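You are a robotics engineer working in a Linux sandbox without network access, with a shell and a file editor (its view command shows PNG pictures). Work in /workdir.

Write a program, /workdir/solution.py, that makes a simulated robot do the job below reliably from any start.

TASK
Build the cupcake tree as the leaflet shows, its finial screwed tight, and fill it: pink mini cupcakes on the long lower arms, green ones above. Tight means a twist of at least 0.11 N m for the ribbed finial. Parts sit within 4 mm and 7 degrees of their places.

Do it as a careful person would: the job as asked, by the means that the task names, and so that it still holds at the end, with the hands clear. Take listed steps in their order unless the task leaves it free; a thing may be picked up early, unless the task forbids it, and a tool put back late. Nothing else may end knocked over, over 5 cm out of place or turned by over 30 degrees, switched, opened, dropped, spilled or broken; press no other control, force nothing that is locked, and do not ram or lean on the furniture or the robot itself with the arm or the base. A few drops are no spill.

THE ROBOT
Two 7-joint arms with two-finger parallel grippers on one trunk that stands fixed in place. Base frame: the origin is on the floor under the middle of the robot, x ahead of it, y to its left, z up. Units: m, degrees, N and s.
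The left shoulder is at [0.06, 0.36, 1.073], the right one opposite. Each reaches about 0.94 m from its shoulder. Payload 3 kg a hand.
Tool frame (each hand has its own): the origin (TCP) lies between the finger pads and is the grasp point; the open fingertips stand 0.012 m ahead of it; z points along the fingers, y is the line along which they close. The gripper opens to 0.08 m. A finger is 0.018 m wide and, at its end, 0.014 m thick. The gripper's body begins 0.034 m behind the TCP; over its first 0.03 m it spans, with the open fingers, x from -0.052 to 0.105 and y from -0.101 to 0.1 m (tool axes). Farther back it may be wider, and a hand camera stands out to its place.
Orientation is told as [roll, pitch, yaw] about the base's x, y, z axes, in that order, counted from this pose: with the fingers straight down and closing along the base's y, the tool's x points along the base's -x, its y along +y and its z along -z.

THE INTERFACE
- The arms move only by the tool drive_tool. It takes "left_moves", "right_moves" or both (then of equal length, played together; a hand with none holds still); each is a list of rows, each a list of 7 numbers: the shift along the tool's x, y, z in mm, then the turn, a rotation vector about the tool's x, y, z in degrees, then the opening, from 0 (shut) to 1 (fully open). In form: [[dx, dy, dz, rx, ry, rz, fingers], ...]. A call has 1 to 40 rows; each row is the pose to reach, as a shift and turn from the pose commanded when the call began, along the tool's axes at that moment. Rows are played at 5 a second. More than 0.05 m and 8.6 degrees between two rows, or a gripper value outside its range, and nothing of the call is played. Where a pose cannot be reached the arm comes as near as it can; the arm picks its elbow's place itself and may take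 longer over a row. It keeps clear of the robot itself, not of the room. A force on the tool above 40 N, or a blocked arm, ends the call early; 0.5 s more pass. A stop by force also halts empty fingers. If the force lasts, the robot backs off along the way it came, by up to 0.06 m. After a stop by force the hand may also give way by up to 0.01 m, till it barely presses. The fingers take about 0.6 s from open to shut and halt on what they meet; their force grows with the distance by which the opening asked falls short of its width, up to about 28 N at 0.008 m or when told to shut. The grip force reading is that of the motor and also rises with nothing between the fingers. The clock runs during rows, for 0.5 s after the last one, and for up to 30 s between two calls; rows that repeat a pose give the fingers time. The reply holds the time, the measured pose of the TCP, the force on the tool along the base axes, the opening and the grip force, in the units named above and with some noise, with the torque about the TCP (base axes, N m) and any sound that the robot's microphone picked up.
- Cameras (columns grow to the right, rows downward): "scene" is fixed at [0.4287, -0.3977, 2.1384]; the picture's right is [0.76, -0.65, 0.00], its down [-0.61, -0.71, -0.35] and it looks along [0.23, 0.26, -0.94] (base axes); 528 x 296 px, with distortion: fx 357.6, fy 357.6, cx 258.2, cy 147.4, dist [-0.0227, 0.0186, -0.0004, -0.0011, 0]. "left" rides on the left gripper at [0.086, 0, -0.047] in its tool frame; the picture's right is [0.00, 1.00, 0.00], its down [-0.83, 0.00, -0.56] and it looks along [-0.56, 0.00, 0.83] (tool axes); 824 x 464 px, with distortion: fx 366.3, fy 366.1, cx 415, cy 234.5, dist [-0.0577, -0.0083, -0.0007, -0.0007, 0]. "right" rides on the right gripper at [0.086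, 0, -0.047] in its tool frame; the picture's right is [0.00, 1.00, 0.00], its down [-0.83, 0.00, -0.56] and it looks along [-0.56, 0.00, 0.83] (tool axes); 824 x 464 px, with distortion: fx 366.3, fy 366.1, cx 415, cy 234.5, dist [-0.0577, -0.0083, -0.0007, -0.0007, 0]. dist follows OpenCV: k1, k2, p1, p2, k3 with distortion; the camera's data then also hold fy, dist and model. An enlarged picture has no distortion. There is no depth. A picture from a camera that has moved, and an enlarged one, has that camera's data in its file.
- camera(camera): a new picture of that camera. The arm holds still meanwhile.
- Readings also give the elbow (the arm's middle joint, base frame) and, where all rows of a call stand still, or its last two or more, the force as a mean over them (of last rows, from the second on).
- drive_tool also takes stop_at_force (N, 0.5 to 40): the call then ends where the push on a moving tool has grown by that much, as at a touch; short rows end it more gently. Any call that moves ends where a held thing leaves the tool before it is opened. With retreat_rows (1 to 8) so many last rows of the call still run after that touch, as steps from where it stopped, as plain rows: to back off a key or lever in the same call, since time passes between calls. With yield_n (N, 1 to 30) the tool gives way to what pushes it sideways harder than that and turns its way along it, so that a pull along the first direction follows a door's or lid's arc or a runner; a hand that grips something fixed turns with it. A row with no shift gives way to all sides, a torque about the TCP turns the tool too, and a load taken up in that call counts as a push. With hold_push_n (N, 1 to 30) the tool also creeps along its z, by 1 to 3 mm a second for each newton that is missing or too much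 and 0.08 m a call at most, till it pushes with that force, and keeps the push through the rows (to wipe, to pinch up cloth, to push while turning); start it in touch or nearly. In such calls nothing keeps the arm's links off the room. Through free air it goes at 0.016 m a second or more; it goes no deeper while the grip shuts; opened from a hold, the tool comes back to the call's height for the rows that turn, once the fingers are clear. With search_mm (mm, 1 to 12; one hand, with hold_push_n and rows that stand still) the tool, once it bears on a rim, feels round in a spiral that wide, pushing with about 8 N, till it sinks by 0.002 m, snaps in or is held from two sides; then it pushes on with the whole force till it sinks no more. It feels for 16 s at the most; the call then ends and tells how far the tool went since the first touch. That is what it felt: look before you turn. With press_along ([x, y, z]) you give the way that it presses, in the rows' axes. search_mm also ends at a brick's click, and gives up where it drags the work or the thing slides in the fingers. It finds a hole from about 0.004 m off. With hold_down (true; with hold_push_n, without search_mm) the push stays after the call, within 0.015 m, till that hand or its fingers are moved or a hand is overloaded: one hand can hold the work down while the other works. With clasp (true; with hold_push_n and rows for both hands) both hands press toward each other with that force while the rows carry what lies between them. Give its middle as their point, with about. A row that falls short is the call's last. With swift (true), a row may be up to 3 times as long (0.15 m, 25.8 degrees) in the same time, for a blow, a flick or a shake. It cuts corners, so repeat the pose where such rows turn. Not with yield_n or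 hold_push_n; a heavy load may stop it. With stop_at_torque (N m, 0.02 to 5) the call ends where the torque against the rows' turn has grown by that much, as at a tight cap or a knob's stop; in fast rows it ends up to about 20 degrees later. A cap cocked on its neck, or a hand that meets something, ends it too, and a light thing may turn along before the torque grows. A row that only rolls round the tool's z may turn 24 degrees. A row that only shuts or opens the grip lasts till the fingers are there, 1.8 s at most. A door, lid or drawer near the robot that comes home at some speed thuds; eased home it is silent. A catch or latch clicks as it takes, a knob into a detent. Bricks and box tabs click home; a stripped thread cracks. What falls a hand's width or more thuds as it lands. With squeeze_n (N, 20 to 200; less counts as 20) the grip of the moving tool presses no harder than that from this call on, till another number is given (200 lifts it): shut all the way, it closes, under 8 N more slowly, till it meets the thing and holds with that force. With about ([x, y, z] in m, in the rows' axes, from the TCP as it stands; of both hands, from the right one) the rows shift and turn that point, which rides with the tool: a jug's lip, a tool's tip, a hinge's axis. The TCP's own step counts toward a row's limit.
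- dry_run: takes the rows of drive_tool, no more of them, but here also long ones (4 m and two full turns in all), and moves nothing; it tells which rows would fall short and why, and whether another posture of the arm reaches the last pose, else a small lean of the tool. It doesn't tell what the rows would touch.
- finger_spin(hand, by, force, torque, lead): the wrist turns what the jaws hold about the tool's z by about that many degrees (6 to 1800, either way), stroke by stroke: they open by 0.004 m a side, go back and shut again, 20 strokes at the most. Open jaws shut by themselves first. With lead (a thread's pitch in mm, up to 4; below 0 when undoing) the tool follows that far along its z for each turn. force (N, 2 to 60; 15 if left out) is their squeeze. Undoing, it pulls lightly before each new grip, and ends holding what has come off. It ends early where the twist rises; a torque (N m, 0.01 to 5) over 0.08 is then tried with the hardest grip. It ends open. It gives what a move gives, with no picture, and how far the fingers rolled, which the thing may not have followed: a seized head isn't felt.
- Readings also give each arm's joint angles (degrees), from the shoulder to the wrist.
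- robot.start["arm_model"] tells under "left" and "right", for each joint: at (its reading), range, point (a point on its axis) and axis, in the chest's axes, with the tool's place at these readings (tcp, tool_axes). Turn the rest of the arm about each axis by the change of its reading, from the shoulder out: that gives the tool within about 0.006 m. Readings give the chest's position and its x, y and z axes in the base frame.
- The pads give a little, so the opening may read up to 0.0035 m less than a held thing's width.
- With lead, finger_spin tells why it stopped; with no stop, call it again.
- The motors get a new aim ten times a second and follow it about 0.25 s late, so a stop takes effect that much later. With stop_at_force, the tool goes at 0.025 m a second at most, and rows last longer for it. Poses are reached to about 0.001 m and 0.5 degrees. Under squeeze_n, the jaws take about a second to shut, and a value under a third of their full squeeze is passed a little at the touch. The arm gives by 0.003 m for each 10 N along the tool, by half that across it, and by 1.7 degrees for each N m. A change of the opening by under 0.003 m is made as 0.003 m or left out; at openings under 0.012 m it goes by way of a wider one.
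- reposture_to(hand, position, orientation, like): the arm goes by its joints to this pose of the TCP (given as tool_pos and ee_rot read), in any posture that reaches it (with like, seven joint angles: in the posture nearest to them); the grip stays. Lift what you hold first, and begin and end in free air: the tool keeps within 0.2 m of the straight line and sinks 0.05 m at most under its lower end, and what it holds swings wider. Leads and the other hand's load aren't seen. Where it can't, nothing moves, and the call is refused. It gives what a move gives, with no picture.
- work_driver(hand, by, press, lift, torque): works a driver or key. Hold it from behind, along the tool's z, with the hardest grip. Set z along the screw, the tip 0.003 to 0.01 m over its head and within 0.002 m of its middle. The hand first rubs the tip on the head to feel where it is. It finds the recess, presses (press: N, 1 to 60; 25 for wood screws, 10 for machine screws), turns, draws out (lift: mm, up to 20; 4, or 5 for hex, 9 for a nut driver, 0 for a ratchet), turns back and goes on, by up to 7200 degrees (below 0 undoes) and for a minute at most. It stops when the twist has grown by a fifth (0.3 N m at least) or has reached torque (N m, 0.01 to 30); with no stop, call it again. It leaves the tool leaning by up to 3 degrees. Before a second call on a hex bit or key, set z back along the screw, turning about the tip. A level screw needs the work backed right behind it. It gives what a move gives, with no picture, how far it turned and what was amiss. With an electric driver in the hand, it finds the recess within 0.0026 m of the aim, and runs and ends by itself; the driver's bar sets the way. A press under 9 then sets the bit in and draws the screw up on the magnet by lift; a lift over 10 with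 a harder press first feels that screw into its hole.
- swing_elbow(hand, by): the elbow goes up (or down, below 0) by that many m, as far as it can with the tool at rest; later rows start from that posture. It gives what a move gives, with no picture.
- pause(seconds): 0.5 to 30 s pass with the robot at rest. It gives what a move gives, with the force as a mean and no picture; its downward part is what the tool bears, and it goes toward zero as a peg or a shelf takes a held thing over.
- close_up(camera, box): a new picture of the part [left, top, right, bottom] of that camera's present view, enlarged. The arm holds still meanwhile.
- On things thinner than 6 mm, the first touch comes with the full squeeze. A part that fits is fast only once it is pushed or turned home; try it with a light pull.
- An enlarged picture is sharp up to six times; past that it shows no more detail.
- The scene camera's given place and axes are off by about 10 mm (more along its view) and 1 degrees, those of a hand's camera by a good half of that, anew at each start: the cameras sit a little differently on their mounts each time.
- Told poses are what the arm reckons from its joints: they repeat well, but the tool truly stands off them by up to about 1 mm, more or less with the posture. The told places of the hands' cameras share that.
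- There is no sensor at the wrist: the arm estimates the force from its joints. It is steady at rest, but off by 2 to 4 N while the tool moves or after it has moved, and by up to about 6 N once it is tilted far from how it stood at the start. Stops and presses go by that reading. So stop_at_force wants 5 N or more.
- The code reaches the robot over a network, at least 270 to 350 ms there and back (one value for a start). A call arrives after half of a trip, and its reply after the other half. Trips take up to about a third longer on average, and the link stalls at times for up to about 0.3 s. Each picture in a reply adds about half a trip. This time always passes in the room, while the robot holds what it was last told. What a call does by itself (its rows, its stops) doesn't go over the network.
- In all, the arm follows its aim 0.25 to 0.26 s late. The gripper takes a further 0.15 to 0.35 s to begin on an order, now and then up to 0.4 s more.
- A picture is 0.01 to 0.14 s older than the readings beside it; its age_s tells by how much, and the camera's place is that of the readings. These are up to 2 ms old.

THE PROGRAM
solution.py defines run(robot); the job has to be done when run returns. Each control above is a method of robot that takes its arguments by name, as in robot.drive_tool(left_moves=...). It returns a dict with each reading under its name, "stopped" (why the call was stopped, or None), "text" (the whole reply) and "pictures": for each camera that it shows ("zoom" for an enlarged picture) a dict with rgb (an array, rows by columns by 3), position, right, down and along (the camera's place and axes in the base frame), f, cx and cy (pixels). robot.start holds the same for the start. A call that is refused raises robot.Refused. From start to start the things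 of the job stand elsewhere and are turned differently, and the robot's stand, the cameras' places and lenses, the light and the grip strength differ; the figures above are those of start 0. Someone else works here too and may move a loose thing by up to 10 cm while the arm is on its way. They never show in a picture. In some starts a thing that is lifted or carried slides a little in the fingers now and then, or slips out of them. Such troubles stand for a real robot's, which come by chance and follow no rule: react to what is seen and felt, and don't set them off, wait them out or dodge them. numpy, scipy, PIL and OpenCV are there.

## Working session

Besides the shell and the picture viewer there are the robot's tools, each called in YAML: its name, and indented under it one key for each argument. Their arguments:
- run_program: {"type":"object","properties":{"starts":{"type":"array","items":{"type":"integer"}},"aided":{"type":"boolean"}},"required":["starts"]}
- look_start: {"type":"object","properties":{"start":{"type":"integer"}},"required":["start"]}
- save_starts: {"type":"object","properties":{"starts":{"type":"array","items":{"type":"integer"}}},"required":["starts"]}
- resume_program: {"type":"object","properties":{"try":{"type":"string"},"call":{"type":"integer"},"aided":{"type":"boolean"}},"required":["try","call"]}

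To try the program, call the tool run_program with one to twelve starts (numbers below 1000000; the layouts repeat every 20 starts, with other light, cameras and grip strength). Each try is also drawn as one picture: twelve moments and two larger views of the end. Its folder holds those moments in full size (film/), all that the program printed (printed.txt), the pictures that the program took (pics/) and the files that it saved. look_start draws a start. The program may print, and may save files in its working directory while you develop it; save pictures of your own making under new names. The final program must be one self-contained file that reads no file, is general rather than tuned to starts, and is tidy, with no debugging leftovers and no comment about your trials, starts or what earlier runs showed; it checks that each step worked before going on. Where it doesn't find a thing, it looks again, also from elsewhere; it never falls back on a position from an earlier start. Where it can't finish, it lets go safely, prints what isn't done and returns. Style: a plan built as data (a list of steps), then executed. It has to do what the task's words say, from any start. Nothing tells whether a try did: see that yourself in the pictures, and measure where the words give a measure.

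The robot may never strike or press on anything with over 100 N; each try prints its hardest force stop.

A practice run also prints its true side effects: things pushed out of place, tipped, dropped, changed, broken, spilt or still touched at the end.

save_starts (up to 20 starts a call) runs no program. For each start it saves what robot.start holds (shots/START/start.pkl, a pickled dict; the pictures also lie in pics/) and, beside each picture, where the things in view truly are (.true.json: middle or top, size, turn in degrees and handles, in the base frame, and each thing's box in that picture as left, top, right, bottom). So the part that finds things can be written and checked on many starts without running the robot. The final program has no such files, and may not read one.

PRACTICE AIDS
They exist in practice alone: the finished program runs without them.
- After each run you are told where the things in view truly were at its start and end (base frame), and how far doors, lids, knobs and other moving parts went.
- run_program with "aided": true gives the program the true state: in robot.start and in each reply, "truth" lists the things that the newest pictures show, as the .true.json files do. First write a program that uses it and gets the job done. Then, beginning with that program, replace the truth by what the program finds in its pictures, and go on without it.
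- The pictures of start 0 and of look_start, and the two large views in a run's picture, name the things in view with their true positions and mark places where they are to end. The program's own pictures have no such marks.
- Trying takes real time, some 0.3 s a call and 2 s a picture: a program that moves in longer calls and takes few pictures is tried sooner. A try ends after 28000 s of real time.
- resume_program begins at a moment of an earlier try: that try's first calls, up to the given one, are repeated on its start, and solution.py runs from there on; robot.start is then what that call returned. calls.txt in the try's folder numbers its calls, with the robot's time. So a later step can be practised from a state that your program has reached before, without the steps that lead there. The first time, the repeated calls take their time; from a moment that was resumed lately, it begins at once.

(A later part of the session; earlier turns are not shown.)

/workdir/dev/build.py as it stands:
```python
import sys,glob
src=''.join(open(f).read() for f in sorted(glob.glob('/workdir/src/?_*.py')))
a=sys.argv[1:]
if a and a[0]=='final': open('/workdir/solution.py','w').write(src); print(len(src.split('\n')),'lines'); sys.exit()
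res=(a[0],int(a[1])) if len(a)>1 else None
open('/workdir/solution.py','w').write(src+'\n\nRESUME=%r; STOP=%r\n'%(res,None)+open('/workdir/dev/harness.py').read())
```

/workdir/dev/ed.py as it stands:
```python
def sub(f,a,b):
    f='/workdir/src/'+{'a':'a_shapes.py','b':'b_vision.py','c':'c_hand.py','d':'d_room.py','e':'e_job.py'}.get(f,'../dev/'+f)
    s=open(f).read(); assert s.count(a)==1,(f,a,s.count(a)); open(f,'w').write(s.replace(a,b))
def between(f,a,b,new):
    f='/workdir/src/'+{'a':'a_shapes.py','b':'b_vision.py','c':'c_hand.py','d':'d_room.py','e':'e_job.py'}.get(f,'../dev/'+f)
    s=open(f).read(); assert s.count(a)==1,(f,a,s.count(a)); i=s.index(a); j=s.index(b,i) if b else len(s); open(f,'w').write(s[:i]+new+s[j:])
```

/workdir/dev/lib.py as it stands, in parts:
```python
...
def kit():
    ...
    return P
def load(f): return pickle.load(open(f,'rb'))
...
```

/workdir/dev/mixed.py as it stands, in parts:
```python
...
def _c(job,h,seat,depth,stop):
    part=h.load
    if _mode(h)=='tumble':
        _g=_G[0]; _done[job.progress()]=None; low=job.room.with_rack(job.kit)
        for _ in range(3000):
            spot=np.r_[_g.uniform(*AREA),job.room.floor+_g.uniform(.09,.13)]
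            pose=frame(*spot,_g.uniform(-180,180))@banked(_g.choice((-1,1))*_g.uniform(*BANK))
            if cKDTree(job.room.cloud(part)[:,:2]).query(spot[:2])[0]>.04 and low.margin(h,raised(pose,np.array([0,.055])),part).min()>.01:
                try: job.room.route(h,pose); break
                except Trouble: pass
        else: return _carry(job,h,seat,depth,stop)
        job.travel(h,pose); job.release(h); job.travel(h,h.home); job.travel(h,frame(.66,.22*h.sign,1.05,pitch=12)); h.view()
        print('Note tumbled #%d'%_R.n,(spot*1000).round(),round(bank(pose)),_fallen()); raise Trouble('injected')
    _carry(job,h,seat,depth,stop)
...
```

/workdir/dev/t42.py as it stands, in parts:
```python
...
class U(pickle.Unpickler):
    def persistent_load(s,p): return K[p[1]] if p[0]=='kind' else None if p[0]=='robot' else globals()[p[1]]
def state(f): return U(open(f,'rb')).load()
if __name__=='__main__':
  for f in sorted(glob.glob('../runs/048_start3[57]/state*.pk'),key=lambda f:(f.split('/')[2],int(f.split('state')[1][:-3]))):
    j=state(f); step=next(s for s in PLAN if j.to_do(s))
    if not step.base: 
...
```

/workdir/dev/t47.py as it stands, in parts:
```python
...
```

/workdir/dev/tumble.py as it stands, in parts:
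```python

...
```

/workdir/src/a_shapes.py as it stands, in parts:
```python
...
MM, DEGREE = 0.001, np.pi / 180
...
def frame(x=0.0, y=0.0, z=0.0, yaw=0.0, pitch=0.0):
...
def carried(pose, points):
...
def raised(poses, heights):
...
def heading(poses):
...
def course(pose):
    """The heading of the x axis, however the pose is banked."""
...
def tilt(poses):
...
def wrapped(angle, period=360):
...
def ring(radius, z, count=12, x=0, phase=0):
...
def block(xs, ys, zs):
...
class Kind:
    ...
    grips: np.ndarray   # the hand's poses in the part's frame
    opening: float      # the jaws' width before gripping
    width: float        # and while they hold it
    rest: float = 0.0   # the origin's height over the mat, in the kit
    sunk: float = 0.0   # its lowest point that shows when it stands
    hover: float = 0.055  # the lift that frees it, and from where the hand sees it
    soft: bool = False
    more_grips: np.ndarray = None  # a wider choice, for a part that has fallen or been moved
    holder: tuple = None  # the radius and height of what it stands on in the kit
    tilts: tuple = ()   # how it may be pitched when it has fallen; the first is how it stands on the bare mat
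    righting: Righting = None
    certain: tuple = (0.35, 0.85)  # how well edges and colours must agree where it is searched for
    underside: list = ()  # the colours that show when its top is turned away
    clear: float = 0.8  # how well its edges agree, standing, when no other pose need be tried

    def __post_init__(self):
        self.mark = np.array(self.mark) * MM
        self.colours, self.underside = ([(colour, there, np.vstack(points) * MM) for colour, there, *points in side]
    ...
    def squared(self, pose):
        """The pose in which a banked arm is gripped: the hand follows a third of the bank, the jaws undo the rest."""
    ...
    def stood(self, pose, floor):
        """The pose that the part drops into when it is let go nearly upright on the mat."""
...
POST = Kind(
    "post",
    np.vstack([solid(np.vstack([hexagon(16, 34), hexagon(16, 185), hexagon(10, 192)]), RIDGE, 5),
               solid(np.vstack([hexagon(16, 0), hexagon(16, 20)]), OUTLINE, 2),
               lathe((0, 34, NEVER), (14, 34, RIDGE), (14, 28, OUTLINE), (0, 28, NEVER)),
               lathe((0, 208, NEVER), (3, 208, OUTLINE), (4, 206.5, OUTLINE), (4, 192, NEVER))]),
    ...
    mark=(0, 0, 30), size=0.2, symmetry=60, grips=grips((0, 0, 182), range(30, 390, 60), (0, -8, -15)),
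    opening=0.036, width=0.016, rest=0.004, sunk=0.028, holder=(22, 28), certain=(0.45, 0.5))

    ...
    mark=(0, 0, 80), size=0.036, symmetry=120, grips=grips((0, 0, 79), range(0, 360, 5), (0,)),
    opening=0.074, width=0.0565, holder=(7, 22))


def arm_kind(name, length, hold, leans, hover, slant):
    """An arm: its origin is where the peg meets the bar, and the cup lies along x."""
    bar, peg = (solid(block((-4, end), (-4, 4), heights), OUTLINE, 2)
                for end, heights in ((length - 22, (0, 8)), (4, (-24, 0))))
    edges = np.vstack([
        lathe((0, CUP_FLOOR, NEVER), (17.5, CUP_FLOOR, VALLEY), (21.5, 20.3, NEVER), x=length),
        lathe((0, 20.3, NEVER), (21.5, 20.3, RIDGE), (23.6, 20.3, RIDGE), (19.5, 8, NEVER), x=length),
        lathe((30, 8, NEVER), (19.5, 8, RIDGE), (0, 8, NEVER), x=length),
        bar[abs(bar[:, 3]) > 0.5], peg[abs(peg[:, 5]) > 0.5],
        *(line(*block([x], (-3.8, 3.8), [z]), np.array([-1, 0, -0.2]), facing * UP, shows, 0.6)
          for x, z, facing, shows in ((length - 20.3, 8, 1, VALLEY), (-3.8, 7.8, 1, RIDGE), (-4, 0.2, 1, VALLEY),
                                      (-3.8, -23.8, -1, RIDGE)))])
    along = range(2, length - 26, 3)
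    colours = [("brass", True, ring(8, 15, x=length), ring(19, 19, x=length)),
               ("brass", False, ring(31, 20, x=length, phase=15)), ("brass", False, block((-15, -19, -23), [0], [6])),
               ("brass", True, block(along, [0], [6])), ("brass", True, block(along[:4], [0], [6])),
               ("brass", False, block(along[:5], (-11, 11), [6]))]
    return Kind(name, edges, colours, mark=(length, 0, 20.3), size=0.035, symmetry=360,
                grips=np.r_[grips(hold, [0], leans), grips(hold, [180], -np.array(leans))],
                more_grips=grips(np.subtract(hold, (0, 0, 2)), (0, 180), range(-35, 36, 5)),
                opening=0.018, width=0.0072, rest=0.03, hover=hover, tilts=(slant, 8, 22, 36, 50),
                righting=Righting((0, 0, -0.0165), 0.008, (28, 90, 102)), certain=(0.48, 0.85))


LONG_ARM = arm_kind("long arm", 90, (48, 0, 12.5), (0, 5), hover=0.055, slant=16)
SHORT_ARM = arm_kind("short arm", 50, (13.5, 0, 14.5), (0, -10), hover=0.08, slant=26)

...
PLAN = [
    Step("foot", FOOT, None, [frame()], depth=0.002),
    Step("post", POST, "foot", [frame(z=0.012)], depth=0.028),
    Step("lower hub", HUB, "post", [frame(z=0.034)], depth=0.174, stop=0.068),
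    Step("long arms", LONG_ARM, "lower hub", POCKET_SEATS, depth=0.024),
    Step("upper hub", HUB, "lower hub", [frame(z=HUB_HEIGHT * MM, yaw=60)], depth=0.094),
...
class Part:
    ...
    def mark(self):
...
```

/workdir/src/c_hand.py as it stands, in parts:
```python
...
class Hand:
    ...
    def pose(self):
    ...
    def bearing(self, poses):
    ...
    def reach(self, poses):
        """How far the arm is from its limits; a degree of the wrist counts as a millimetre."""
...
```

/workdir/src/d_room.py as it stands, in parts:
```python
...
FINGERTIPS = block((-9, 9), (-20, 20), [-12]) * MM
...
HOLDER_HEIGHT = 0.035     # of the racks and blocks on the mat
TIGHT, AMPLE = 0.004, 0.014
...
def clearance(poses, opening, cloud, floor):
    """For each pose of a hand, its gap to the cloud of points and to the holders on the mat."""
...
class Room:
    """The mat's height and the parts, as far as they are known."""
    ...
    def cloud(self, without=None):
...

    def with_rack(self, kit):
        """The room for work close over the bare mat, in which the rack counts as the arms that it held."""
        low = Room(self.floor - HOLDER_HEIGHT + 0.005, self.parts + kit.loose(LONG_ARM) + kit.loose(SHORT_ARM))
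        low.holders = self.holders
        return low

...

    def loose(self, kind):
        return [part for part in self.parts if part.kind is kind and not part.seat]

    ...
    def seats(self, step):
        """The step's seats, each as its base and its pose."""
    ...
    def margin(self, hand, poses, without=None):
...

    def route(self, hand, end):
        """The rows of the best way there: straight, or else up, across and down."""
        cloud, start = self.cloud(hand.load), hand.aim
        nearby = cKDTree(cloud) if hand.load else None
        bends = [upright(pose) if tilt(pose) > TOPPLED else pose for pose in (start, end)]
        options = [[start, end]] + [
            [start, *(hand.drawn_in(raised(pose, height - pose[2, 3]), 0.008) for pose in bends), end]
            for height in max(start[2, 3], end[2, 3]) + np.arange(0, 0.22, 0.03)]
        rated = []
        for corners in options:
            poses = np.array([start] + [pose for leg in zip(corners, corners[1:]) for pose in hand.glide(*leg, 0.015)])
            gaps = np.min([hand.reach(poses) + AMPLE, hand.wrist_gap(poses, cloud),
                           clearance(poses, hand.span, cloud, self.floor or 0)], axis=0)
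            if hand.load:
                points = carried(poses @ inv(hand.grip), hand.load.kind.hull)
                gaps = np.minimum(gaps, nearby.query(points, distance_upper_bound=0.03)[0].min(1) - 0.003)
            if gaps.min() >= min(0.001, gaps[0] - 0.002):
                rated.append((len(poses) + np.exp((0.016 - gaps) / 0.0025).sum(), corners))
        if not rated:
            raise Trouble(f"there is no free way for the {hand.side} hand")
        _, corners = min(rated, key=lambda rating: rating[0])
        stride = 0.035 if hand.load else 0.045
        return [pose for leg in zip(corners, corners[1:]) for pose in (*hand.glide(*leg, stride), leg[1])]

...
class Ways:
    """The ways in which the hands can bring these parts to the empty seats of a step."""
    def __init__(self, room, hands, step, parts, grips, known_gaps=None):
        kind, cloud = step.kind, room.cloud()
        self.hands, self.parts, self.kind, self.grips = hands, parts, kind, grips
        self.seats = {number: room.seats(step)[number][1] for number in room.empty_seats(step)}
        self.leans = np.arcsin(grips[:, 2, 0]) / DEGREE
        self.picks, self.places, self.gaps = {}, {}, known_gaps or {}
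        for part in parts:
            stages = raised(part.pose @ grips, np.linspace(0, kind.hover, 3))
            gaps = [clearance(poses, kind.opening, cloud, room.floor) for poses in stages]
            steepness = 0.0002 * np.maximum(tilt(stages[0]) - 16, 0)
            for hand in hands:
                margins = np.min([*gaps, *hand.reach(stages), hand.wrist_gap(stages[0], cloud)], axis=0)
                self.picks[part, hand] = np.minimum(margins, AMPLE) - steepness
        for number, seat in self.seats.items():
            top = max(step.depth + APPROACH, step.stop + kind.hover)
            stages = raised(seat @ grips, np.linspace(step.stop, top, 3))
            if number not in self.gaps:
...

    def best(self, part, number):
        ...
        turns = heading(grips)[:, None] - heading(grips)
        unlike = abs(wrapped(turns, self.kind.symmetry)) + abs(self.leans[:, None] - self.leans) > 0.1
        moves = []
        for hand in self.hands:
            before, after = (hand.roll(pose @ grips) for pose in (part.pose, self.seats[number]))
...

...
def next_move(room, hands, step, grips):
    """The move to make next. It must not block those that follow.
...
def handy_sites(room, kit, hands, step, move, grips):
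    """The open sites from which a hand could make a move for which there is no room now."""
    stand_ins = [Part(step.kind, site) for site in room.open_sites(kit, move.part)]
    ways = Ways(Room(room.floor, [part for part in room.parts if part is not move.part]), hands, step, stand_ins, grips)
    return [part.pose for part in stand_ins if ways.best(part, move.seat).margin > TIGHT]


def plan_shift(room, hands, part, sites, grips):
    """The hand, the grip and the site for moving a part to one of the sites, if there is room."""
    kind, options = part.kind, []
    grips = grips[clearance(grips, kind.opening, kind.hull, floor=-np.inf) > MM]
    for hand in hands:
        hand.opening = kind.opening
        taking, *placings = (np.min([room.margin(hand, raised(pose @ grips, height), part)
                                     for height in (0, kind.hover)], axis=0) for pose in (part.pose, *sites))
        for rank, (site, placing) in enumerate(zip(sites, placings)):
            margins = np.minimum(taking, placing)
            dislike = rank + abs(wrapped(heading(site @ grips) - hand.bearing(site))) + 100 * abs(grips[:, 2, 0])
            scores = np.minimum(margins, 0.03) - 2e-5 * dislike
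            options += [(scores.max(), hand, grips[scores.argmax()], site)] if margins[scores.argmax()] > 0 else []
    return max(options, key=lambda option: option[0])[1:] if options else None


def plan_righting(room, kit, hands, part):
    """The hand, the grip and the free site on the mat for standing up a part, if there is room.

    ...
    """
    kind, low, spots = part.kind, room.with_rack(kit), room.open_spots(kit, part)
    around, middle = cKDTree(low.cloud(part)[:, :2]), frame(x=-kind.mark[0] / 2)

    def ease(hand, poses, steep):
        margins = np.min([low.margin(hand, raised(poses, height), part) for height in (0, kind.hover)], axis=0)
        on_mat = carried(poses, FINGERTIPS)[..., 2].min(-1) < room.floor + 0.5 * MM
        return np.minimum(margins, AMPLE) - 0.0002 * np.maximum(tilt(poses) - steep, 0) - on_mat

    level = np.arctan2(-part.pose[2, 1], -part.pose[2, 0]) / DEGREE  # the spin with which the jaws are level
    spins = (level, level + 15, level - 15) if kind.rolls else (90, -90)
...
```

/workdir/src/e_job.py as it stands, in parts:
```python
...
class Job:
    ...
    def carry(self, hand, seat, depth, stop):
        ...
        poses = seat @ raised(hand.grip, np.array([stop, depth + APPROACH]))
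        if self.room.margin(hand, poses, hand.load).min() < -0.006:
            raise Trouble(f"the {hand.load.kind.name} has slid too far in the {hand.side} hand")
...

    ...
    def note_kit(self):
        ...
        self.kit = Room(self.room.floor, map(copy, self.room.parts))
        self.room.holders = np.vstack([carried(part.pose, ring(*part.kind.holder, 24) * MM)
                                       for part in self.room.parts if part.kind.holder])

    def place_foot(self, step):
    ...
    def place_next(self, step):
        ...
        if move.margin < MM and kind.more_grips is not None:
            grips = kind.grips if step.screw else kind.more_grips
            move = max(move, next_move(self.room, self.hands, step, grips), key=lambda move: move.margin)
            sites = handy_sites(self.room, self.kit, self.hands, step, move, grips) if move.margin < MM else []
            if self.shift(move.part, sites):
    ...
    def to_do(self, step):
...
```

View /tmp/m.png

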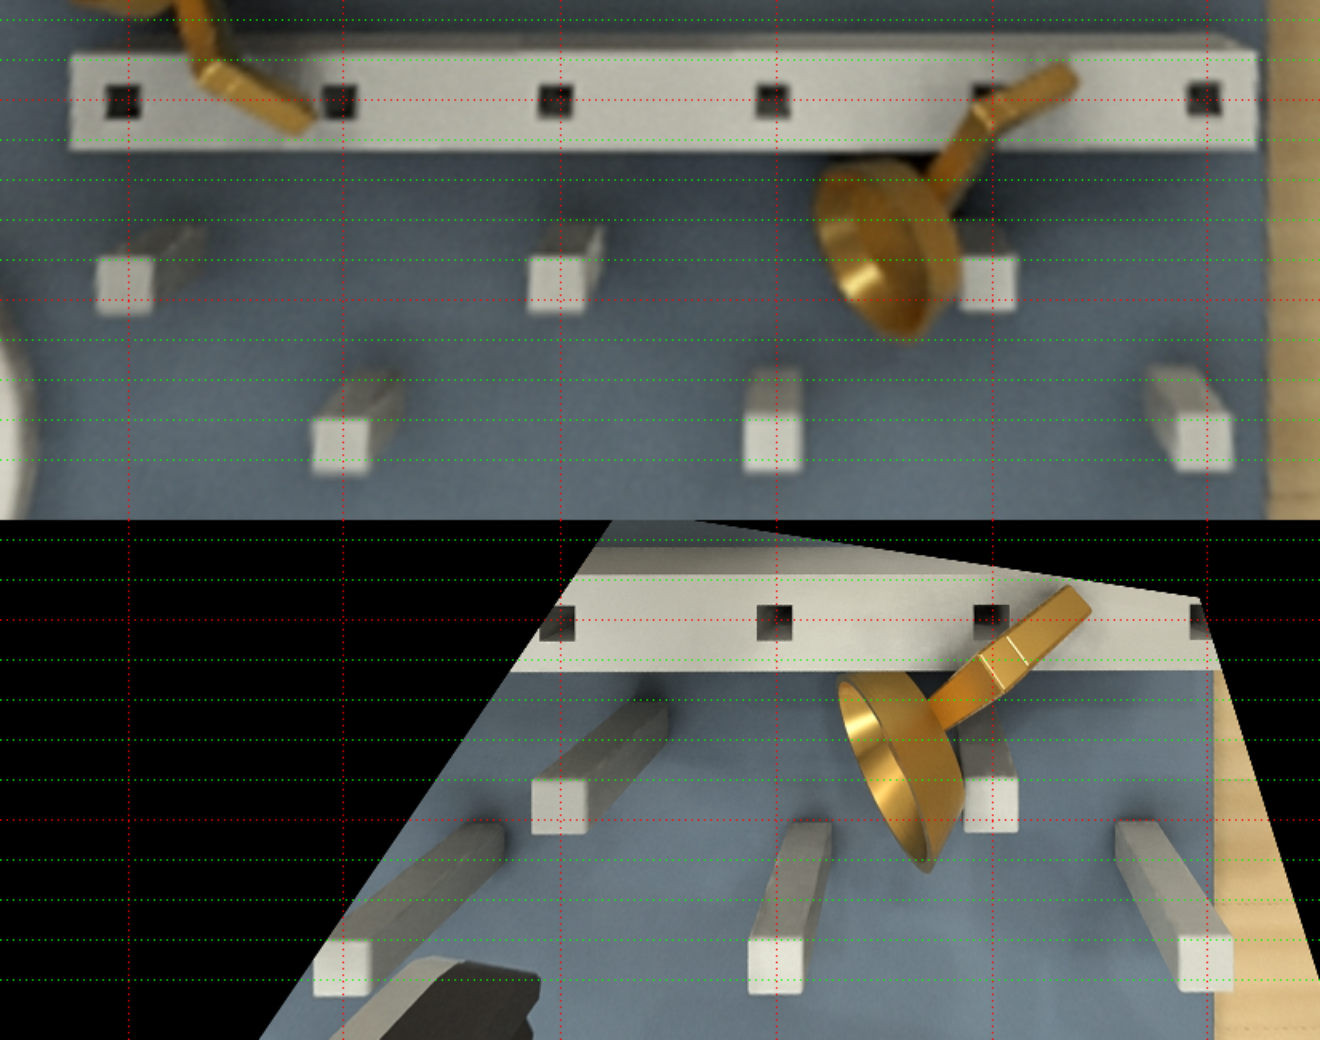

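```bash
cd /workdir/dev; cat > /tmp/e.py <<'E'
from ed import *
sub('a','''    holder: tuple = None  # the radius and height of what it stands on in the kit
''','''    holder: np.ndarray = None  # points of what it stands on in the kit
''')
sub('a','holder=(22, 28)','holder=ring(22, 28, 24)')
sub('a','holder=(7, 22)','holder=ring(7, 22, 24)')
sub('a','''def arm_kind(name, length, hold, leans, hover, slant):''','''def arm_kind(name, length, holds, height, leans, hover, slant):''')
sub('a','''                grips=np.r_[grips(hold, [0], leans), grips(hold, [180], -np.array(leans))],
                more_grips=grips(np.subtract(hold, (0, 0, 2)), (0, 180), range(-35, 36, 5)),
''','''                grips=np.r_[grips(hold, [0], leans), grips(hold, [180], -np.array(leans))], holder=rack,
                more_grips=np.vstack([grips((x, 0, height - 2), (0, 180), range(-35, 36, 5)) for x in holds]),
''')
sub('a','''    return Kind(name, edges, colours, mark=(length, 0, 20.3)''','''    rack = np.r_[block((-12, 0, 12), range(-24, 25, 8), (0, -15)), block((length - 6, length + 6), (-6, 6), (8, -5, -18))]
    hold = holds[0], 0, height
    return Kind(name, edges, colours, mark=(length, 0, 20.3)''')
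sub('a','''arm_kind("long arm", 90, (48, 0, 12.5), (0, 5), hover''','''arm_kind("long arm", 90, (48, 38, 28, 18), 12.5, (0, 5), hover''')
sub('a','''arm_kind("short arm", 50, (13.5, 0, 14.5), (0, -10), hover''','''arm_kind("short arm", 50, (13.5, 7), 14.5, (0, -10), hover''')
between('d','    def with_rack(','    def loose(','''    def low(self):
        """The room for work close over the bare mat."""
        low = copy(self)
        low.floor -= HOLDER_HEIGHT - 0.005
        return low

    def open_spots(self, kit, part):
        """Places on the mat where the part could be put down, the best first."""
        marks = np.array([other.mark[:2] for other in kit.parts])
        spots = block(*(np.arange(first, last, 0.025) for first, last in zip(marks.min(0), marks.max(0))), [self.floor])
        openness = cKDTree(self.cloud(part)[:, :2]).query(spots[:, :2])[0]
        costs = 0.15 * norm(spots - part.mark, axis=1) + abs(spots) @ (0.2, 0.05, 0) - np.minimum(openness, 0.11)
        order = np.argsort(costs)
        return spots[order[openness[order] > 0.048][:24]]

    def open_sites(self, kit, part):
        """The poses in which the part could stand on the open spots, the best first."""
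        kind, around = part.kind, cKDTree(self.cloud(part)[:, :2])
        sites = [kind.stood(frame(*spot, turn) @ frame(x=-kind.mark[0] / 2), self.floor)
                 for spot in self.open_spots(kit, part)[:10] for turn in range(0, 360, 360 if kind.rolls else 45)]
        return [site for site in sites if around.query(carried(site, kind.hull)[:, :2])[0].min() > 0.02]

''')
sub('d','room.with_rack(kit), room.open_spots','room.low(), room.open_spots')
sub('d','''        self.leans = np.arcsin(grips[:, 2, 0]) / DEGREE
''','''        self.leans = np.arcsin(grips[:, 2, 0]) / DEGREE
        self.offsets = norm(grips[:, :3, 3] - grips[0, :3, 3], axis=1)  # from the best hold
''')
sub('d','''np.minimum(margins, AMPLE) - steepness
''','''np.minimum(margins, AMPLE) - steepness - 0.1 * self.offsets
''')
sub('d','''        unlike = abs(wrapped(turns, self.kind.symmetry)) + abs(self.leans[:, None] - self.leans) > 0.1
''','''        unlike = abs(wrapped(turns, self.kind.symmetry)) + abs(self.leans[:, None] - self.leans) > 0.1
        unlike |= abs(self.offsets[:, None] - self.offsets) > MM
''')
between('d','def plan_shift(','def plan_righting(','''def plan_shift(room, hands, part, sites, grips):
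    """The hand, the grip and the site for moving a part to one of the sites, if there is room."""
    kind, options = part.kind, []
    grips = grips[clearance(grips, kind.opening, kind.hull, floor=-np.inf) > MM]
    dislike = 100 * abs(grips[:, 2, 0]) + 5 * norm(grips[:, :3, 3] - grips[0, :3, 3], axis=1) / MM
    for hand in hands:
        hand.opening = kind.opening
        taking = room.low().ease(hand, part, part.pose @ grips)
        for rank, site in enumerate(sites):
            margins = np.minimum(taking, room.ease(hand, part, site @ grips))
            turns = abs(wrapped(heading(site @ grips) - hand.bearing(site)))
            scores = np.where(margins > 0, np.minimum(margins, 0.03) - 2e-5 * (dislike + turns + rank), -np.inf)
            options += [(scores.max(), hand, grips[scores.argmax()], site)] if margins.max() > 0 else []
    return max(options, key=lambda option: option[0])[1:] if options else None


''')
sub('d','''    def route(self, hand, end):''','''    def ease(self, hand, part, poses):
        """The margins for taking the part up or putting it down with the hand in these poses."""
        return np.min([self.margin(hand, raised(poses, height), part) for height in (0, part.kind.hover)], axis=0)

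    def route(self, hand, end):''')
sub('d','''        margins = np.min([low.margin(hand, raised(poses, height), part) for height in (0, kind.hover)], axis=0)
        on_mat''','''        margins = room.low().ease(hand, part, poses)
        on_mat''')
sub('d','''    kind, low, spots = part.kind, room.low(), room.open_spots(kit, part)
    around, middle = cKDTree(low.cloud(part)''','''    kind, spots = part.kind, room.open_spots(kit, part)
    around, middle = cKDTree(room.cloud(part)''')
sub('e','''        self.room.holders = np.vstack([carried(part.pose, ring(*part.kind.holder, 24) * MM)
                                       for part in self.room.parts if part.kind.holder])
''','''        self.room.holders = np.vstack([carried(part.pose, part.kind.holder * MM)
                                       for part in self.room.parts if part.kind.holder is not None])
''')
for f in ('mixed.py','tumble.py'): sub(f,'job.room.with_rack(job.kit)','job.room.low()')
sub('t42.py',"def state(f): return U(open(f,'rb')).load()","""def state(f):
    j=U(open(f,'rb')).load()
    if j.kit and not isinstance(POST.holder,tuple): j.room.holders=np.vstack([carried(p.pose,p.kind.holder*MM) for p in j.kit.parts if p.kind.holder is not None])
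    return j""")
E
PYTHONPATH=. python3 /tmp/e.py; cat > t53.py <<'E'
from t42 import *
def decide(j):
    step=next(s for s in PLAN if j.to_do(s)); kind=step.kind; t=time.time()
    for p in j.room.loose(kind):
        if p.lies:
            r=plan_righting(j.room,j.kit,j.hands,p); print('  righting',r and (r[0].side,tilt(p.pose@r[1]).round(),(r[2][:3,3]*1e3).round(),tilt(r[2]).round())); return
    d=lambda m:'%.1f %s seat %d at %s hold %.0f yaw %.0f lean %.0f'%(m.margin*1e3,m.hand.side,m.seat,(m.part.mark*1e3).round(),m.grip[0,3]*1e3,heading(m.grip),np.degrees(np.arcsin(m.grip[2,0])))
    m=next_move(j.room,j.hands,step,kind.grips); print('  plain',d(m))
    if m.margin<MM:
        m=max(m,next_move(j.room,j.hands,step,kind.more_grips),key=lambda m:m.margin); print('  more',d(m))
        if m.margin<MM:
            s=handy_sites(j.room,j.kit,j.hands,step,m,kind.more_grips); r=plan_shift(j.room,j.hands,m.part,s,kind.more_grips)
            print('  shift',len(s),r and (r[0].side,'hold',r[1][0,3],'tilt',tilt(m.part.pose@r[1]).round(),'margin',j.room.low().ease(r[0],m.part,m.part.pose@r[1][None])*1e3,(r[2][:3,3]*1e3).round(),course(r[2])))
    print('  %.1fs'%(time.time()-t))
if __name__=='__main__':
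    for f in ('057_start3/state164','057_start3/state181','057_start8/state163','057_start8/state171','054_start40/state220','054_start40/state288','054_start40/state314','055_start40/state323','056_start3/state190','056_start3/state134'):
        j=state('../runs/%s.pk'%f); print(f)
        if f.startswith('055'): p,=j.room.loose(SHORT_ARM); p.pose=SHORT_ARM.squared(p.pose)
        decide(j)
E
python3 t53.py; python3 t51.py > /tmp/new2.txt; diff /tmp/new.txt /tmp/new2.txt | grep '^[<>]' | sort -k2,2 -s | cut -c1-150
```

```text
057_start3/state164
  plain 6.6 left seat 2 at [744. 321. 801.] hold 48 yaw 180 lean 5
  0.0s
057_start3/state181
  plain 6.9 left seat 2 at [744. 321. 801.] hold 48 yaw 180 lean 5
  0.0s
057_start8/state163
  plain -17.3 left seat 2 at [608. 314. 774.] hold 48 yaw 0 lean -5
  more -10.3 left seat 1 at [608. 314. 774.] hold 18 yaw 180 lean -10
  shift 0 None
  2.9s
057_start8/state171
  plain -17.3 left seat 2 at [608. 314. 774.] hold 48 yaw 0 lean -5
  more -10.3 left seat 1 at [608. 314. 774.] hold 18 yaw 180 lean -10
  shift 0 None
  2.9s
054_start40/state220
  plain 3.0 right seat 0 at [602.  58. 774.] hold 14 yaw 0 lean 10
  0.0s
054_start40/state288
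  plain 9.6 right seat 2 at [706. 159. 801.] hold 14 yaw 180 lean -10
  0.0s
054_start40/state314
  plain -6.8 left seat 1 at [703. 225. 775.] hold 14 yaw 0 lean -0
  more -4.5 left seat 1 at [703. 225. 775.] hold 7 yaw 0 lean -0
  shift 11 ('left', 'hold', np.float64(0.007), 'tilt', np.float64(38.0), 'margin', array([13.]), array([827., 292., 771.]), np.float64(-90.00000000000001))
  0.5s
055_start40/state323
  plain -6.7 left seat 1 at [699. 244. 778.] hold 14 yaw 0 lean -0
  more -4.4 left seat 1 at [699. 244. 778.] hold 7 yaw 0 lean -0
  shift 12 ('left', 'hold', np.float64(0.007), 'tilt', np.float64(13.0), 'margin', array([15.32]), array([827., 292., 771.]), np.float64(-90.00000000000001))
  0.6s
056_start3/state190
  plain -1.8 left seat 1 at [795. 305. 769.] hold 48 yaw 180 lean -0
  more 0.0 left seat 1 at [795. 305. 769.] hold 48 yaw 180 lean -5
  shift 0 None
  1.9s
056_start3/state134
  plain 7.4 left seat 2 at [745. 323. 801.] hold 48 yaw 180 lean 5
  0.0s
```

```bash
cd /workdir/dev; cat > /tmp/e.py <<'E'
from ed import *
sub('e','''            grips = kind.grips if step.screw else kind.more_grips
            move = max(move, next_move(self.room, self.hands, step, grips), key=lambda move: move.margin)
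''','''            grips = kind.grips if step.screw else kind.more_grips
            move = max(move, next_move(self.room.low(), self.hands, step, grips), key=lambda move: move.margin)
''')
sub('e','''        if self.room.margin(hand, poses, hand.load).min() < -0.006:''','''        if self.room.low().margin(hand, poses, hand.load).min() < -0.006:''')
sub('d','''    ways = Ways(Room(room.floor, [part for part in room.parts if part is not move.part]), hands, step, stand_ins, grips)
''','''    low = room.low()
    low.parts = [part for part in room.parts if part is not move.part]
    ways = Ways(low, hands, step, stand_ins, grips)
''')
sub('d','''        taking = room.low().ease(hand, part, part.pose @ grips)''','''        taking = room.ease(hand, part, part.pose @ grips)''')
sub('d','''        return np.min([self.margin(hand, raised(poses, height), part) for height in (0, part.kind.hover)], axis=0)
''','''        margins = np.min([self.low().margin(hand, raised(poses, height), part) for height in (0, part.kind.hover)], 0)
        return margins - (carried(poses, FINGERTIPS)[..., 2].min(-1) < self.floor + 0.5 * MM)
''')
between('d','''    def ease(hand, poses, steep):''','''    level = np.arctan2''','''    def ease(hand, poses, steep):
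        return np.minimum(room.ease(hand, part, poses), AMPLE) - 0.0002 * np.maximum(tilt(poses) - steep, 0)

''')
sub('t53.py',"next_move(j.room,j.hands,step,kind.more_grips)","next_move(j.room.low(),j.hands,step,kind.more_grips)")
sub('t53.py',"j.room.low().ease","j.room.ease")
sub('t53.py',"print('  %.1fs'%(time.time()-t))","""print('  %.1fs'%(time.time()-t))
    if m.margin>MM and j.to_do(step)>1 and any(tilt(p.pose)>5 for p in j.room.loose(kind) if p is not m.part):
        m.part.pose=j.room.seats(step)[m.seat][1]; m.part.seat=step.name,m.seat; decide(j)""")
E
PYTHONPATH=. python3 /tmp/e.py; python3 t53.py; python3 t47.py
```

```text
057_start3/state164
  plain 6.6 left seat 2 at [744. 321. 801.] hold 48 yaw 180 lean 5
  0.0s
  plain -4.0 left seat 1 at [801. 110. 771.] hold 48 yaw 180 lean -0
  more -4.0 left seat 1 at [801. 110. 771.] hold 48 yaw 180 lean -0
  shift 4 ('left', 'hold', np.float64(0.018000000000000002), 'tilt', np.float64(16.0), 'margin', array([2.43]), array([805.,  39., 773.]), np.float64(90.0))
  3.5s
057_start3/state181
  plain 6.9 left seat 2 at [744. 321. 801.] hold 48 yaw 180 lean 5
  0.0s
  plain -3.9 left seat 1 at [801. 109. 771.] hold 48 yaw 180 lean -0
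  more -3.9 left seat 1 at [801. 109. 771.] hold 48 yaw 180 lean -0
  shift 4 ('left', 'hold', np.float64(0.018000000000000002), 'tilt', np.float64(16.0), 'margin', array([2.48]), array([805.,  39., 773.]), np.float64(90.0))
  3.5s
057_start8/state163
  plain -17.3 left seat 2 at [608. 314. 774.] hold 48 yaw 0 lean -5
  more 7.3 left seat 2 at [745. 321. 801.] hold 48 yaw 180 lean 15
  0.3s
  plain -19.2 left seat 1 at [608. 314. 774.] hold 48 yaw 0 lean -5
  more -1.4 left seat 1 at [608. 314. 774.] hold 48 yaw 180 lean -5
  shift 6 ('left', 'hold', np.float64(0.018000000000000002), 'tilt', np.float64(24.0), 'margin', array([14.42]), array([830., 164., 774.]), np.float64(90.0))
  3.2s
057_start8/state171
  plain -17.3 left seat 2 at [608. 314. 774.] hold 48 yaw 0 lean -5
  more 7.3 left seat 2 at [745. 321. 801.] hold 48 yaw 180 lean 15
  0.3s
  plain -19.2 left seat 1 at [608. 314. 774.] hold 48 yaw 0 lean -5
  more -1.7 left seat 1 at [608. 314. 774.] hold 48 yaw 180 lean -5
  shift 6 ('left', 'hold', np.float64(0.018000000000000002), 'tilt', np.float64(24.0), 'margin', array([13.88]), array([830., 164., 774.]), np.float64(90.0))
  3.2s
054_start40/state220
  plain 3.0 right seat 0 at [602.  58. 774.] hold 14 yaw 0 lean 10
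  0.0s
054_start40/state288
  plain 9.6 right seat 2 at [706. 159. 801.] hold 14 yaw 180 lean -10
  0.0s
  plain -5.9 left seat 1 at [702. 226. 777.] hold 14 yaw 0 lean -0
  more -2.8 left seat 1 at [702. 226. 777.] hold 7 yaw 0 lean -0
  shift 19 ('left', 'hold', np.float64(0.007), 'tilt', np.float64(38.0), 'margin', array([14.56]), array([827., 292., 771.]), np.float64(-90.00000000000001))
  0.9s
054_start40/state314
  plain -6.8 left seat 1 at [703. 225. 775.] hold 14 yaw 0 lean -0
  more -4.5 left seat 1 at [703. 225. 775.] hold 7 yaw 0 lean -0
  shift 18 ('left', 'hold', np.float64(0.007), 'tilt', np.float64(38.0), 'margin', array([13.]), array([827., 292., 771.]), np.float64(-90.00000000000001))
  0.9s
055_start40/state323
  plain -6.7 left seat 1 at [699. 244. 778.] hold 14 yaw 0 lean -0
  more -1.6 left seat 1 at [699. 244. 778.] hold 7 yaw 0 lean -0
  shift 19 ('left', 'hold', np.float64(0.007), 'tilt', np.float64(13.0), 'margin', array([15.32]), array([827., 292., 771.]), np.float64(-90.00000000000001))
  0.9s
056_start3/state190
  plain -1.8 left seat 1 at [795. 305. 769.] hold 48 yaw 180 lean -0
  more 0.0 left seat 1 at [795. 305. 769.] hold 48 yaw 180 lean -5
  shift 8 ('left', 'hold', np.float64(0.028), 'tilt', np.float64(5.0), 'margin', array([19.84]), array([778., 250., 773.]), np.float64(45.0))
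  2.9s
056_start3/state134
  plain 7.4 left seat 2 at [745. 323. 801.] hold 48 yaw 180 lean 5
  0.0s
../runs/048_start35/state39.pk -16.0 14.0 -26.0 8.0 0.01322722714394331
../runs/048_start36/state37.pk 100.0 14.0 100.0 8.0 0.011756612276361711
../runs/048_start37/state37.pk 30.0 8.0 30.0 8.0 0.007813207805156708
../runs/048_start38/state37.pk 35.0 8.0 35.0 8.0 0.014335518702864647
```

```bash
cd /workdir/dev; cat > t54.py <<'E'
from t42 import *
for f,i in (('056_start3/state190',0),('057_start8/state163',1)):
    j=state('../runs/%s.pk'%f); step=PLAN[3]; k=step.kind; p=max(j.room.loose(k),key=lambda p:tilt(p.pose)); h=j.hands[0]; low=j.room.low()
    print(f,p.pose[:3,3],course(p.pose),tilt(p.pose))
    w=Ways(low,j.hands,step,[p],k.more_grips); g=k.more_grips
    for n in w.seats: print('place',n,(w.places[n,h]*1e3).round().reshape(4,15,2)[0].T)
    print('pick',(w.picks[p,h]*1e3).round().reshape(4,15,2)[0].T)
    P=p.pose@g; print('reach',(h.reach(P)*1e3).round().reshape(4,15,2)[0].T); print('clear',(clearance(P,k.opening,low.cloud(),low.floor)*1e3).round().reshape(4,15,2)[0].T)
E
python3 t54.py
```

```text
056_start3/state190 [0.88 0.29 0.77] 168.32567352713352 15.340044529036586
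place 1 [[-43. -34. -24. -19. -19. -19. -19. -18. -18. -19. -20. -14.  -6.   1.  -3.]
 [ -4.   1.   6.  11.  12.  12.  11.   7.   1.  -6. -13. -15. -24. -34. -43.]]
pick [[-51. -32. -13.   5.  13.  13.  13.  13.  12.  11.   5.  -1.  -7. -13. -19.]
 [-54. -43. -32. -23. -22. -18. -10.  -1.   7.  13.  13.   5. -13. -32. -51.]]
reach [[-51. -32. -13.   5.  14.  14.  14.  14.  14.  13.   8.   3.  -2.  -7. -12.]
 [-12.  -7.  -2.   3.   8.  13.  18.  23.  28.  33.  22.   5. -13. -32. -51.]]
clear [[ 13.  13.  13.  13.  13.  13.  13.  13.  13.  13.  13.   8.   2.  -4.  -9.]
 [-47. -37. -27. -19. -19. -16.  -9.  -1.   7.  13.  13.  13.  13.  13.  13.]]
057_start8/state163 [0.68 0.27 0.81] 147.10195988251948 38.58987973408648
place 1 [[-43. -33. -24. -19. -20. -20. -19. -19. -18. -20. -21. -14.  -6.  -2.  -3.]
 [ -4.   1.   6.  11.  12.  12.  11.   6.   0.  -6. -13. -15. -24. -33. -43.]]
place 2 [[-45. -35. -26. -20. -20. -20. -19. -18. -18. -20. -21. -14.  -7.   1.  -3.]
 [ -4.   1.   6.  11.  12.  12.  10.   6.  -0.  -7. -14. -17. -26. -35. -45.]]
pick [[ -1.  -1.  -1.  -2.  -3.  -4.  -5.  -6.  -9. -14. -19. -24. -29. -33. -37.]
 [-76. -68. -60. -50. -40. -30. -19.  -8.  -1.  -3.  -1.   3.   5.   7.   7.]]
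reach [[ -1.  -1.  -1.  -1.  -1.  -1.  -1.  -1.  -3.  -8. -12. -16. -20. -23. -26.]
 [-26. -23. -20. -16. -12.  -8.  -3.   1.   5.  10.  14.  19.  24.  28.  33.]]
clear [[  7.   7.   5.   3.   0.  -0.   3.   6.   8.   6.   3.   4.   6.   2.  -4.]
 [-65. -58. -50. -42. -33. -23. -14.  -3.   3.  -0.   0.   3.   5.   7.   7.]]
```

```bash
cd /workdir; python3 dev/build.py; echo "STOP=6; SEED=2; DROPS={'arm'}; SLIPS=.5; AREA=((.76,.1),(.84,.3)); BANK=(75,95)" >> solution.py; cat dev/mixed.py >> solution.py
```

```text
(no output)
```

run_program:
  starts: [3,8]
  aided: true

```text
start 3: the program ran to its end; ended at 804 s after 369 calls; force stops 0; side effects: none; picture: runs/058_start3/film.png
truly, at the start (base frame, m): cupcake tree foot middle [0.795, -0.05, 0.77], turned -60.0 degrees; six-sided post middle [0.855, -0.21, 0.858], turned -90.0 degrees; arm hub middle [0.655, -0.19, 0.79], turned -90.0 degrees; long cup arm middle [0.71, 0.322, 0.778], turned 0.0 degrees; pink mini cupcake middle [0.655, -0.272, 0.774], turned -90.0 degrees; long cup arm middle [0.71, 0.214, 0.778], turned 0.0 degrees; pink mini cupcake middle [0.655, -0.347, 0.774], turned -90.0 degrees; long cup arm middle [0.71, 0.106, 0.778], turned 0.0 degrees; pink mini cupcake middle [0.655, -0.422, 0.774], turned -90.0 degrees; arm hub middle [0.743, -0.19, 0.79], turned -90.0 degrees; short cup arm middle [0.69, 0.268, 0.778], turned 0.0 degrees; green mini cupcake middle [0.73, -0.272, 0.774], turned -90.0 degrees; short cup arm middle [0.69, 0.16, 0.778], turned 0.0 degrees; green mini cupcake middle [0.73, -0.347, 0.774], turned -90.0 degrees; short cup arm middle [0.69, 0.052, 0.778], turned 0.0 degrees; green mini cupcake middle [0.73, -0.422, 0.774], turned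 -90.0 degrees
truly, at the end (base frame, m): cupcake tree foot middle [0.752, -0.049, 0.77], turned -37.0 degrees; six-sided post middle [0.752, -0.049, 0.866], turned -97.0 degrees; arm hub middle [0.752, -0.049, 0.836], turned -37.0 degrees; long cup arm middle [0.682, -0.078, 0.873], turned -157.0 degrees; pink mini cupcake middle [0.655, -0.272, 0.774], turned -90.0 degrees; long cup arm middle [0.762, 0.026, 0.873], turned 83.0 degrees; pink mini cupcake middle [0.655, -0.347, 0.774], turned -90.0 degrees; long cup arm middle [0.813, -0.095, 0.873], turned -37.0 degrees; pink mini cupcake middle [0.655, -0.422, 0.774], turned -90.0 degrees; arm hub middle [0.752, -0.049, 0.916], turned -98.0 degrees; short cup arm middle [0.708, -0.015, 0.954], turned 142.0 degrees; green mini cupcake middle [0.73, -0.272, 0.774], turned -90.0 degrees; short cup arm middle [0.744, -0.105, 0.954], turned -98.0 degrees; green mini cupcake middle [0.73, -0.347, 0.774], turned -90.0 degrees; short cup arm middle [0.804, -0.028, 0.954], turned 22.0 degrees; green mini cupcake middle [0.73, -0.422, 0.774], turned -90.0 degrees
Note slip #104 2 []
Setback: injected
Note tumbled #150 [791. 170. 878.] -76 [('long ', [0.706, 0.235, 0.771], 19.0, 33)]
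Setback: injected
Note tumbled #229 [839. 286. 879.] 76 [('long ', [0.829, 0.252, 0.758], 11.0, 24)]
Setback: injected
calls 369 time 803.8 cpu 169 wall 1174

start 8: the program ran to its end; ended at 832 s after 381 calls; force stops 0; side effects: none; picture: runs/058_start8/film.png
truly, at the start (base frame, m): cupcake tree foot middle [0.795, -0.05, 0.77], turned -60.0 degrees; six-sided post middle [0.855, -0.21, 0.858], turned -90.0 degrees; arm hub middle [0.655, -0.19, 0.79], turned -90.0 degrees; long cup arm middle [0.71, 0.322, 0.778], turned 0.0 degrees; pink mini cupcake middle [0.655, -0.272, 0.774], turned -90.0 degrees; long cup arm middle [0.71, 0.214, 0.778], turned 0.0 degrees; pink mini cupcake middle [0.655, -0.347, 0.774], turned -90.0 degrees; long cup arm middle [0.71, 0.106, 0.778], turned 0.0 degrees; pink mini cupcake middle [0.655, -0.422, 0.774], turned -90.0 degrees; arm hub middle [0.743, -0.19, 0.79], turned -90.0 degrees; short cup arm middle [0.69, 0.268, 0.778], turned 0.0 degrees; green mini cupcake middle [0.73, -0.272, 0.774], turned -90.0 degrees; short cup arm middle [0.69, 0.16, 0.778], turned 0.0 degrees; green mini cupcake middle [0.73, -0.347, 0.774], turned -90.0 degrees; short cup arm middle [0.69, 0.052, 0.778], turned 0.0 degrees; green mini cupcake middle [0.73, -0.422, 0.774], turned -90.0 degrees
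truly, at the end (base frame, m): cupcake tree foot middle [0.751, -0.062, 0.77], turned -36.0 degrees; six-sided post middle [0.751, -0.062, 0.866], turned -96.0 degrees; arm hub middle [0.751, -0.062, 0.836], turned -36.0 degrees; long cup arm middle [0.759, 0.014, 0.873], turned 84.0 degrees; pink mini cupcake middle [0.655, -0.272, 0.774], turned -90.0 degrees; long cup arm middle [0.682, -0.093, 0.873], turned -156.0 degrees; pink mini cupcake middle [0.655, -0.347, 0.774], turned -90.0 degrees; long cup arm middle [0.813, -0.107, 0.873], turned -36.0 degrees; pink mini cupcake middle [0.655, -0.422, 0.774], turned -90.0 degrees; arm hub middle [0.751, -0.062, 0.916], turned -96.0 degrees; short cup arm middle [0.732, 0.262, 0.763], turned -177.0 degrees; green mini cupcake middle [0.73, -0.272, 0.774], turned -90.0 degrees; short cup arm middle [0.706, -0.029, 0.954], turned 144.0 degrees; green mini cupcake middle [0.73, -0.347, 0.774], turned -90.0 degrees; short cup arm middle [0.802, -0.039, 0.954], turned 24.0 degrees; green mini cupcake middle [0.73, -0.422, 0.774], turned -90.0 degrees
Note slip #144 5 []
Setback: injected
Note slip #207 2 [('short', [0.691, 0.051, 0.786], 0.0, 7)]
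Setback: injected
Note tumbled #257 [800. 194. 880.] -77 [('short', [0.727, 0.259, 0.762], -176.0, 52)]
Setback: injected
Note slip #313 2 [('short', [0.729, 0.26, 0.762], -173.0, 53)]
Setback: injected
Setback: the left hand did not get hold of the short arm
Setback: the left hand did not get hold of the short arm
Setback: the left hand did not get hold of the short arm
Setback: the left hand did not get hold of the short arm
Not done: short arms
calls 381 time 831.6 cpu 180 wall 1223
```

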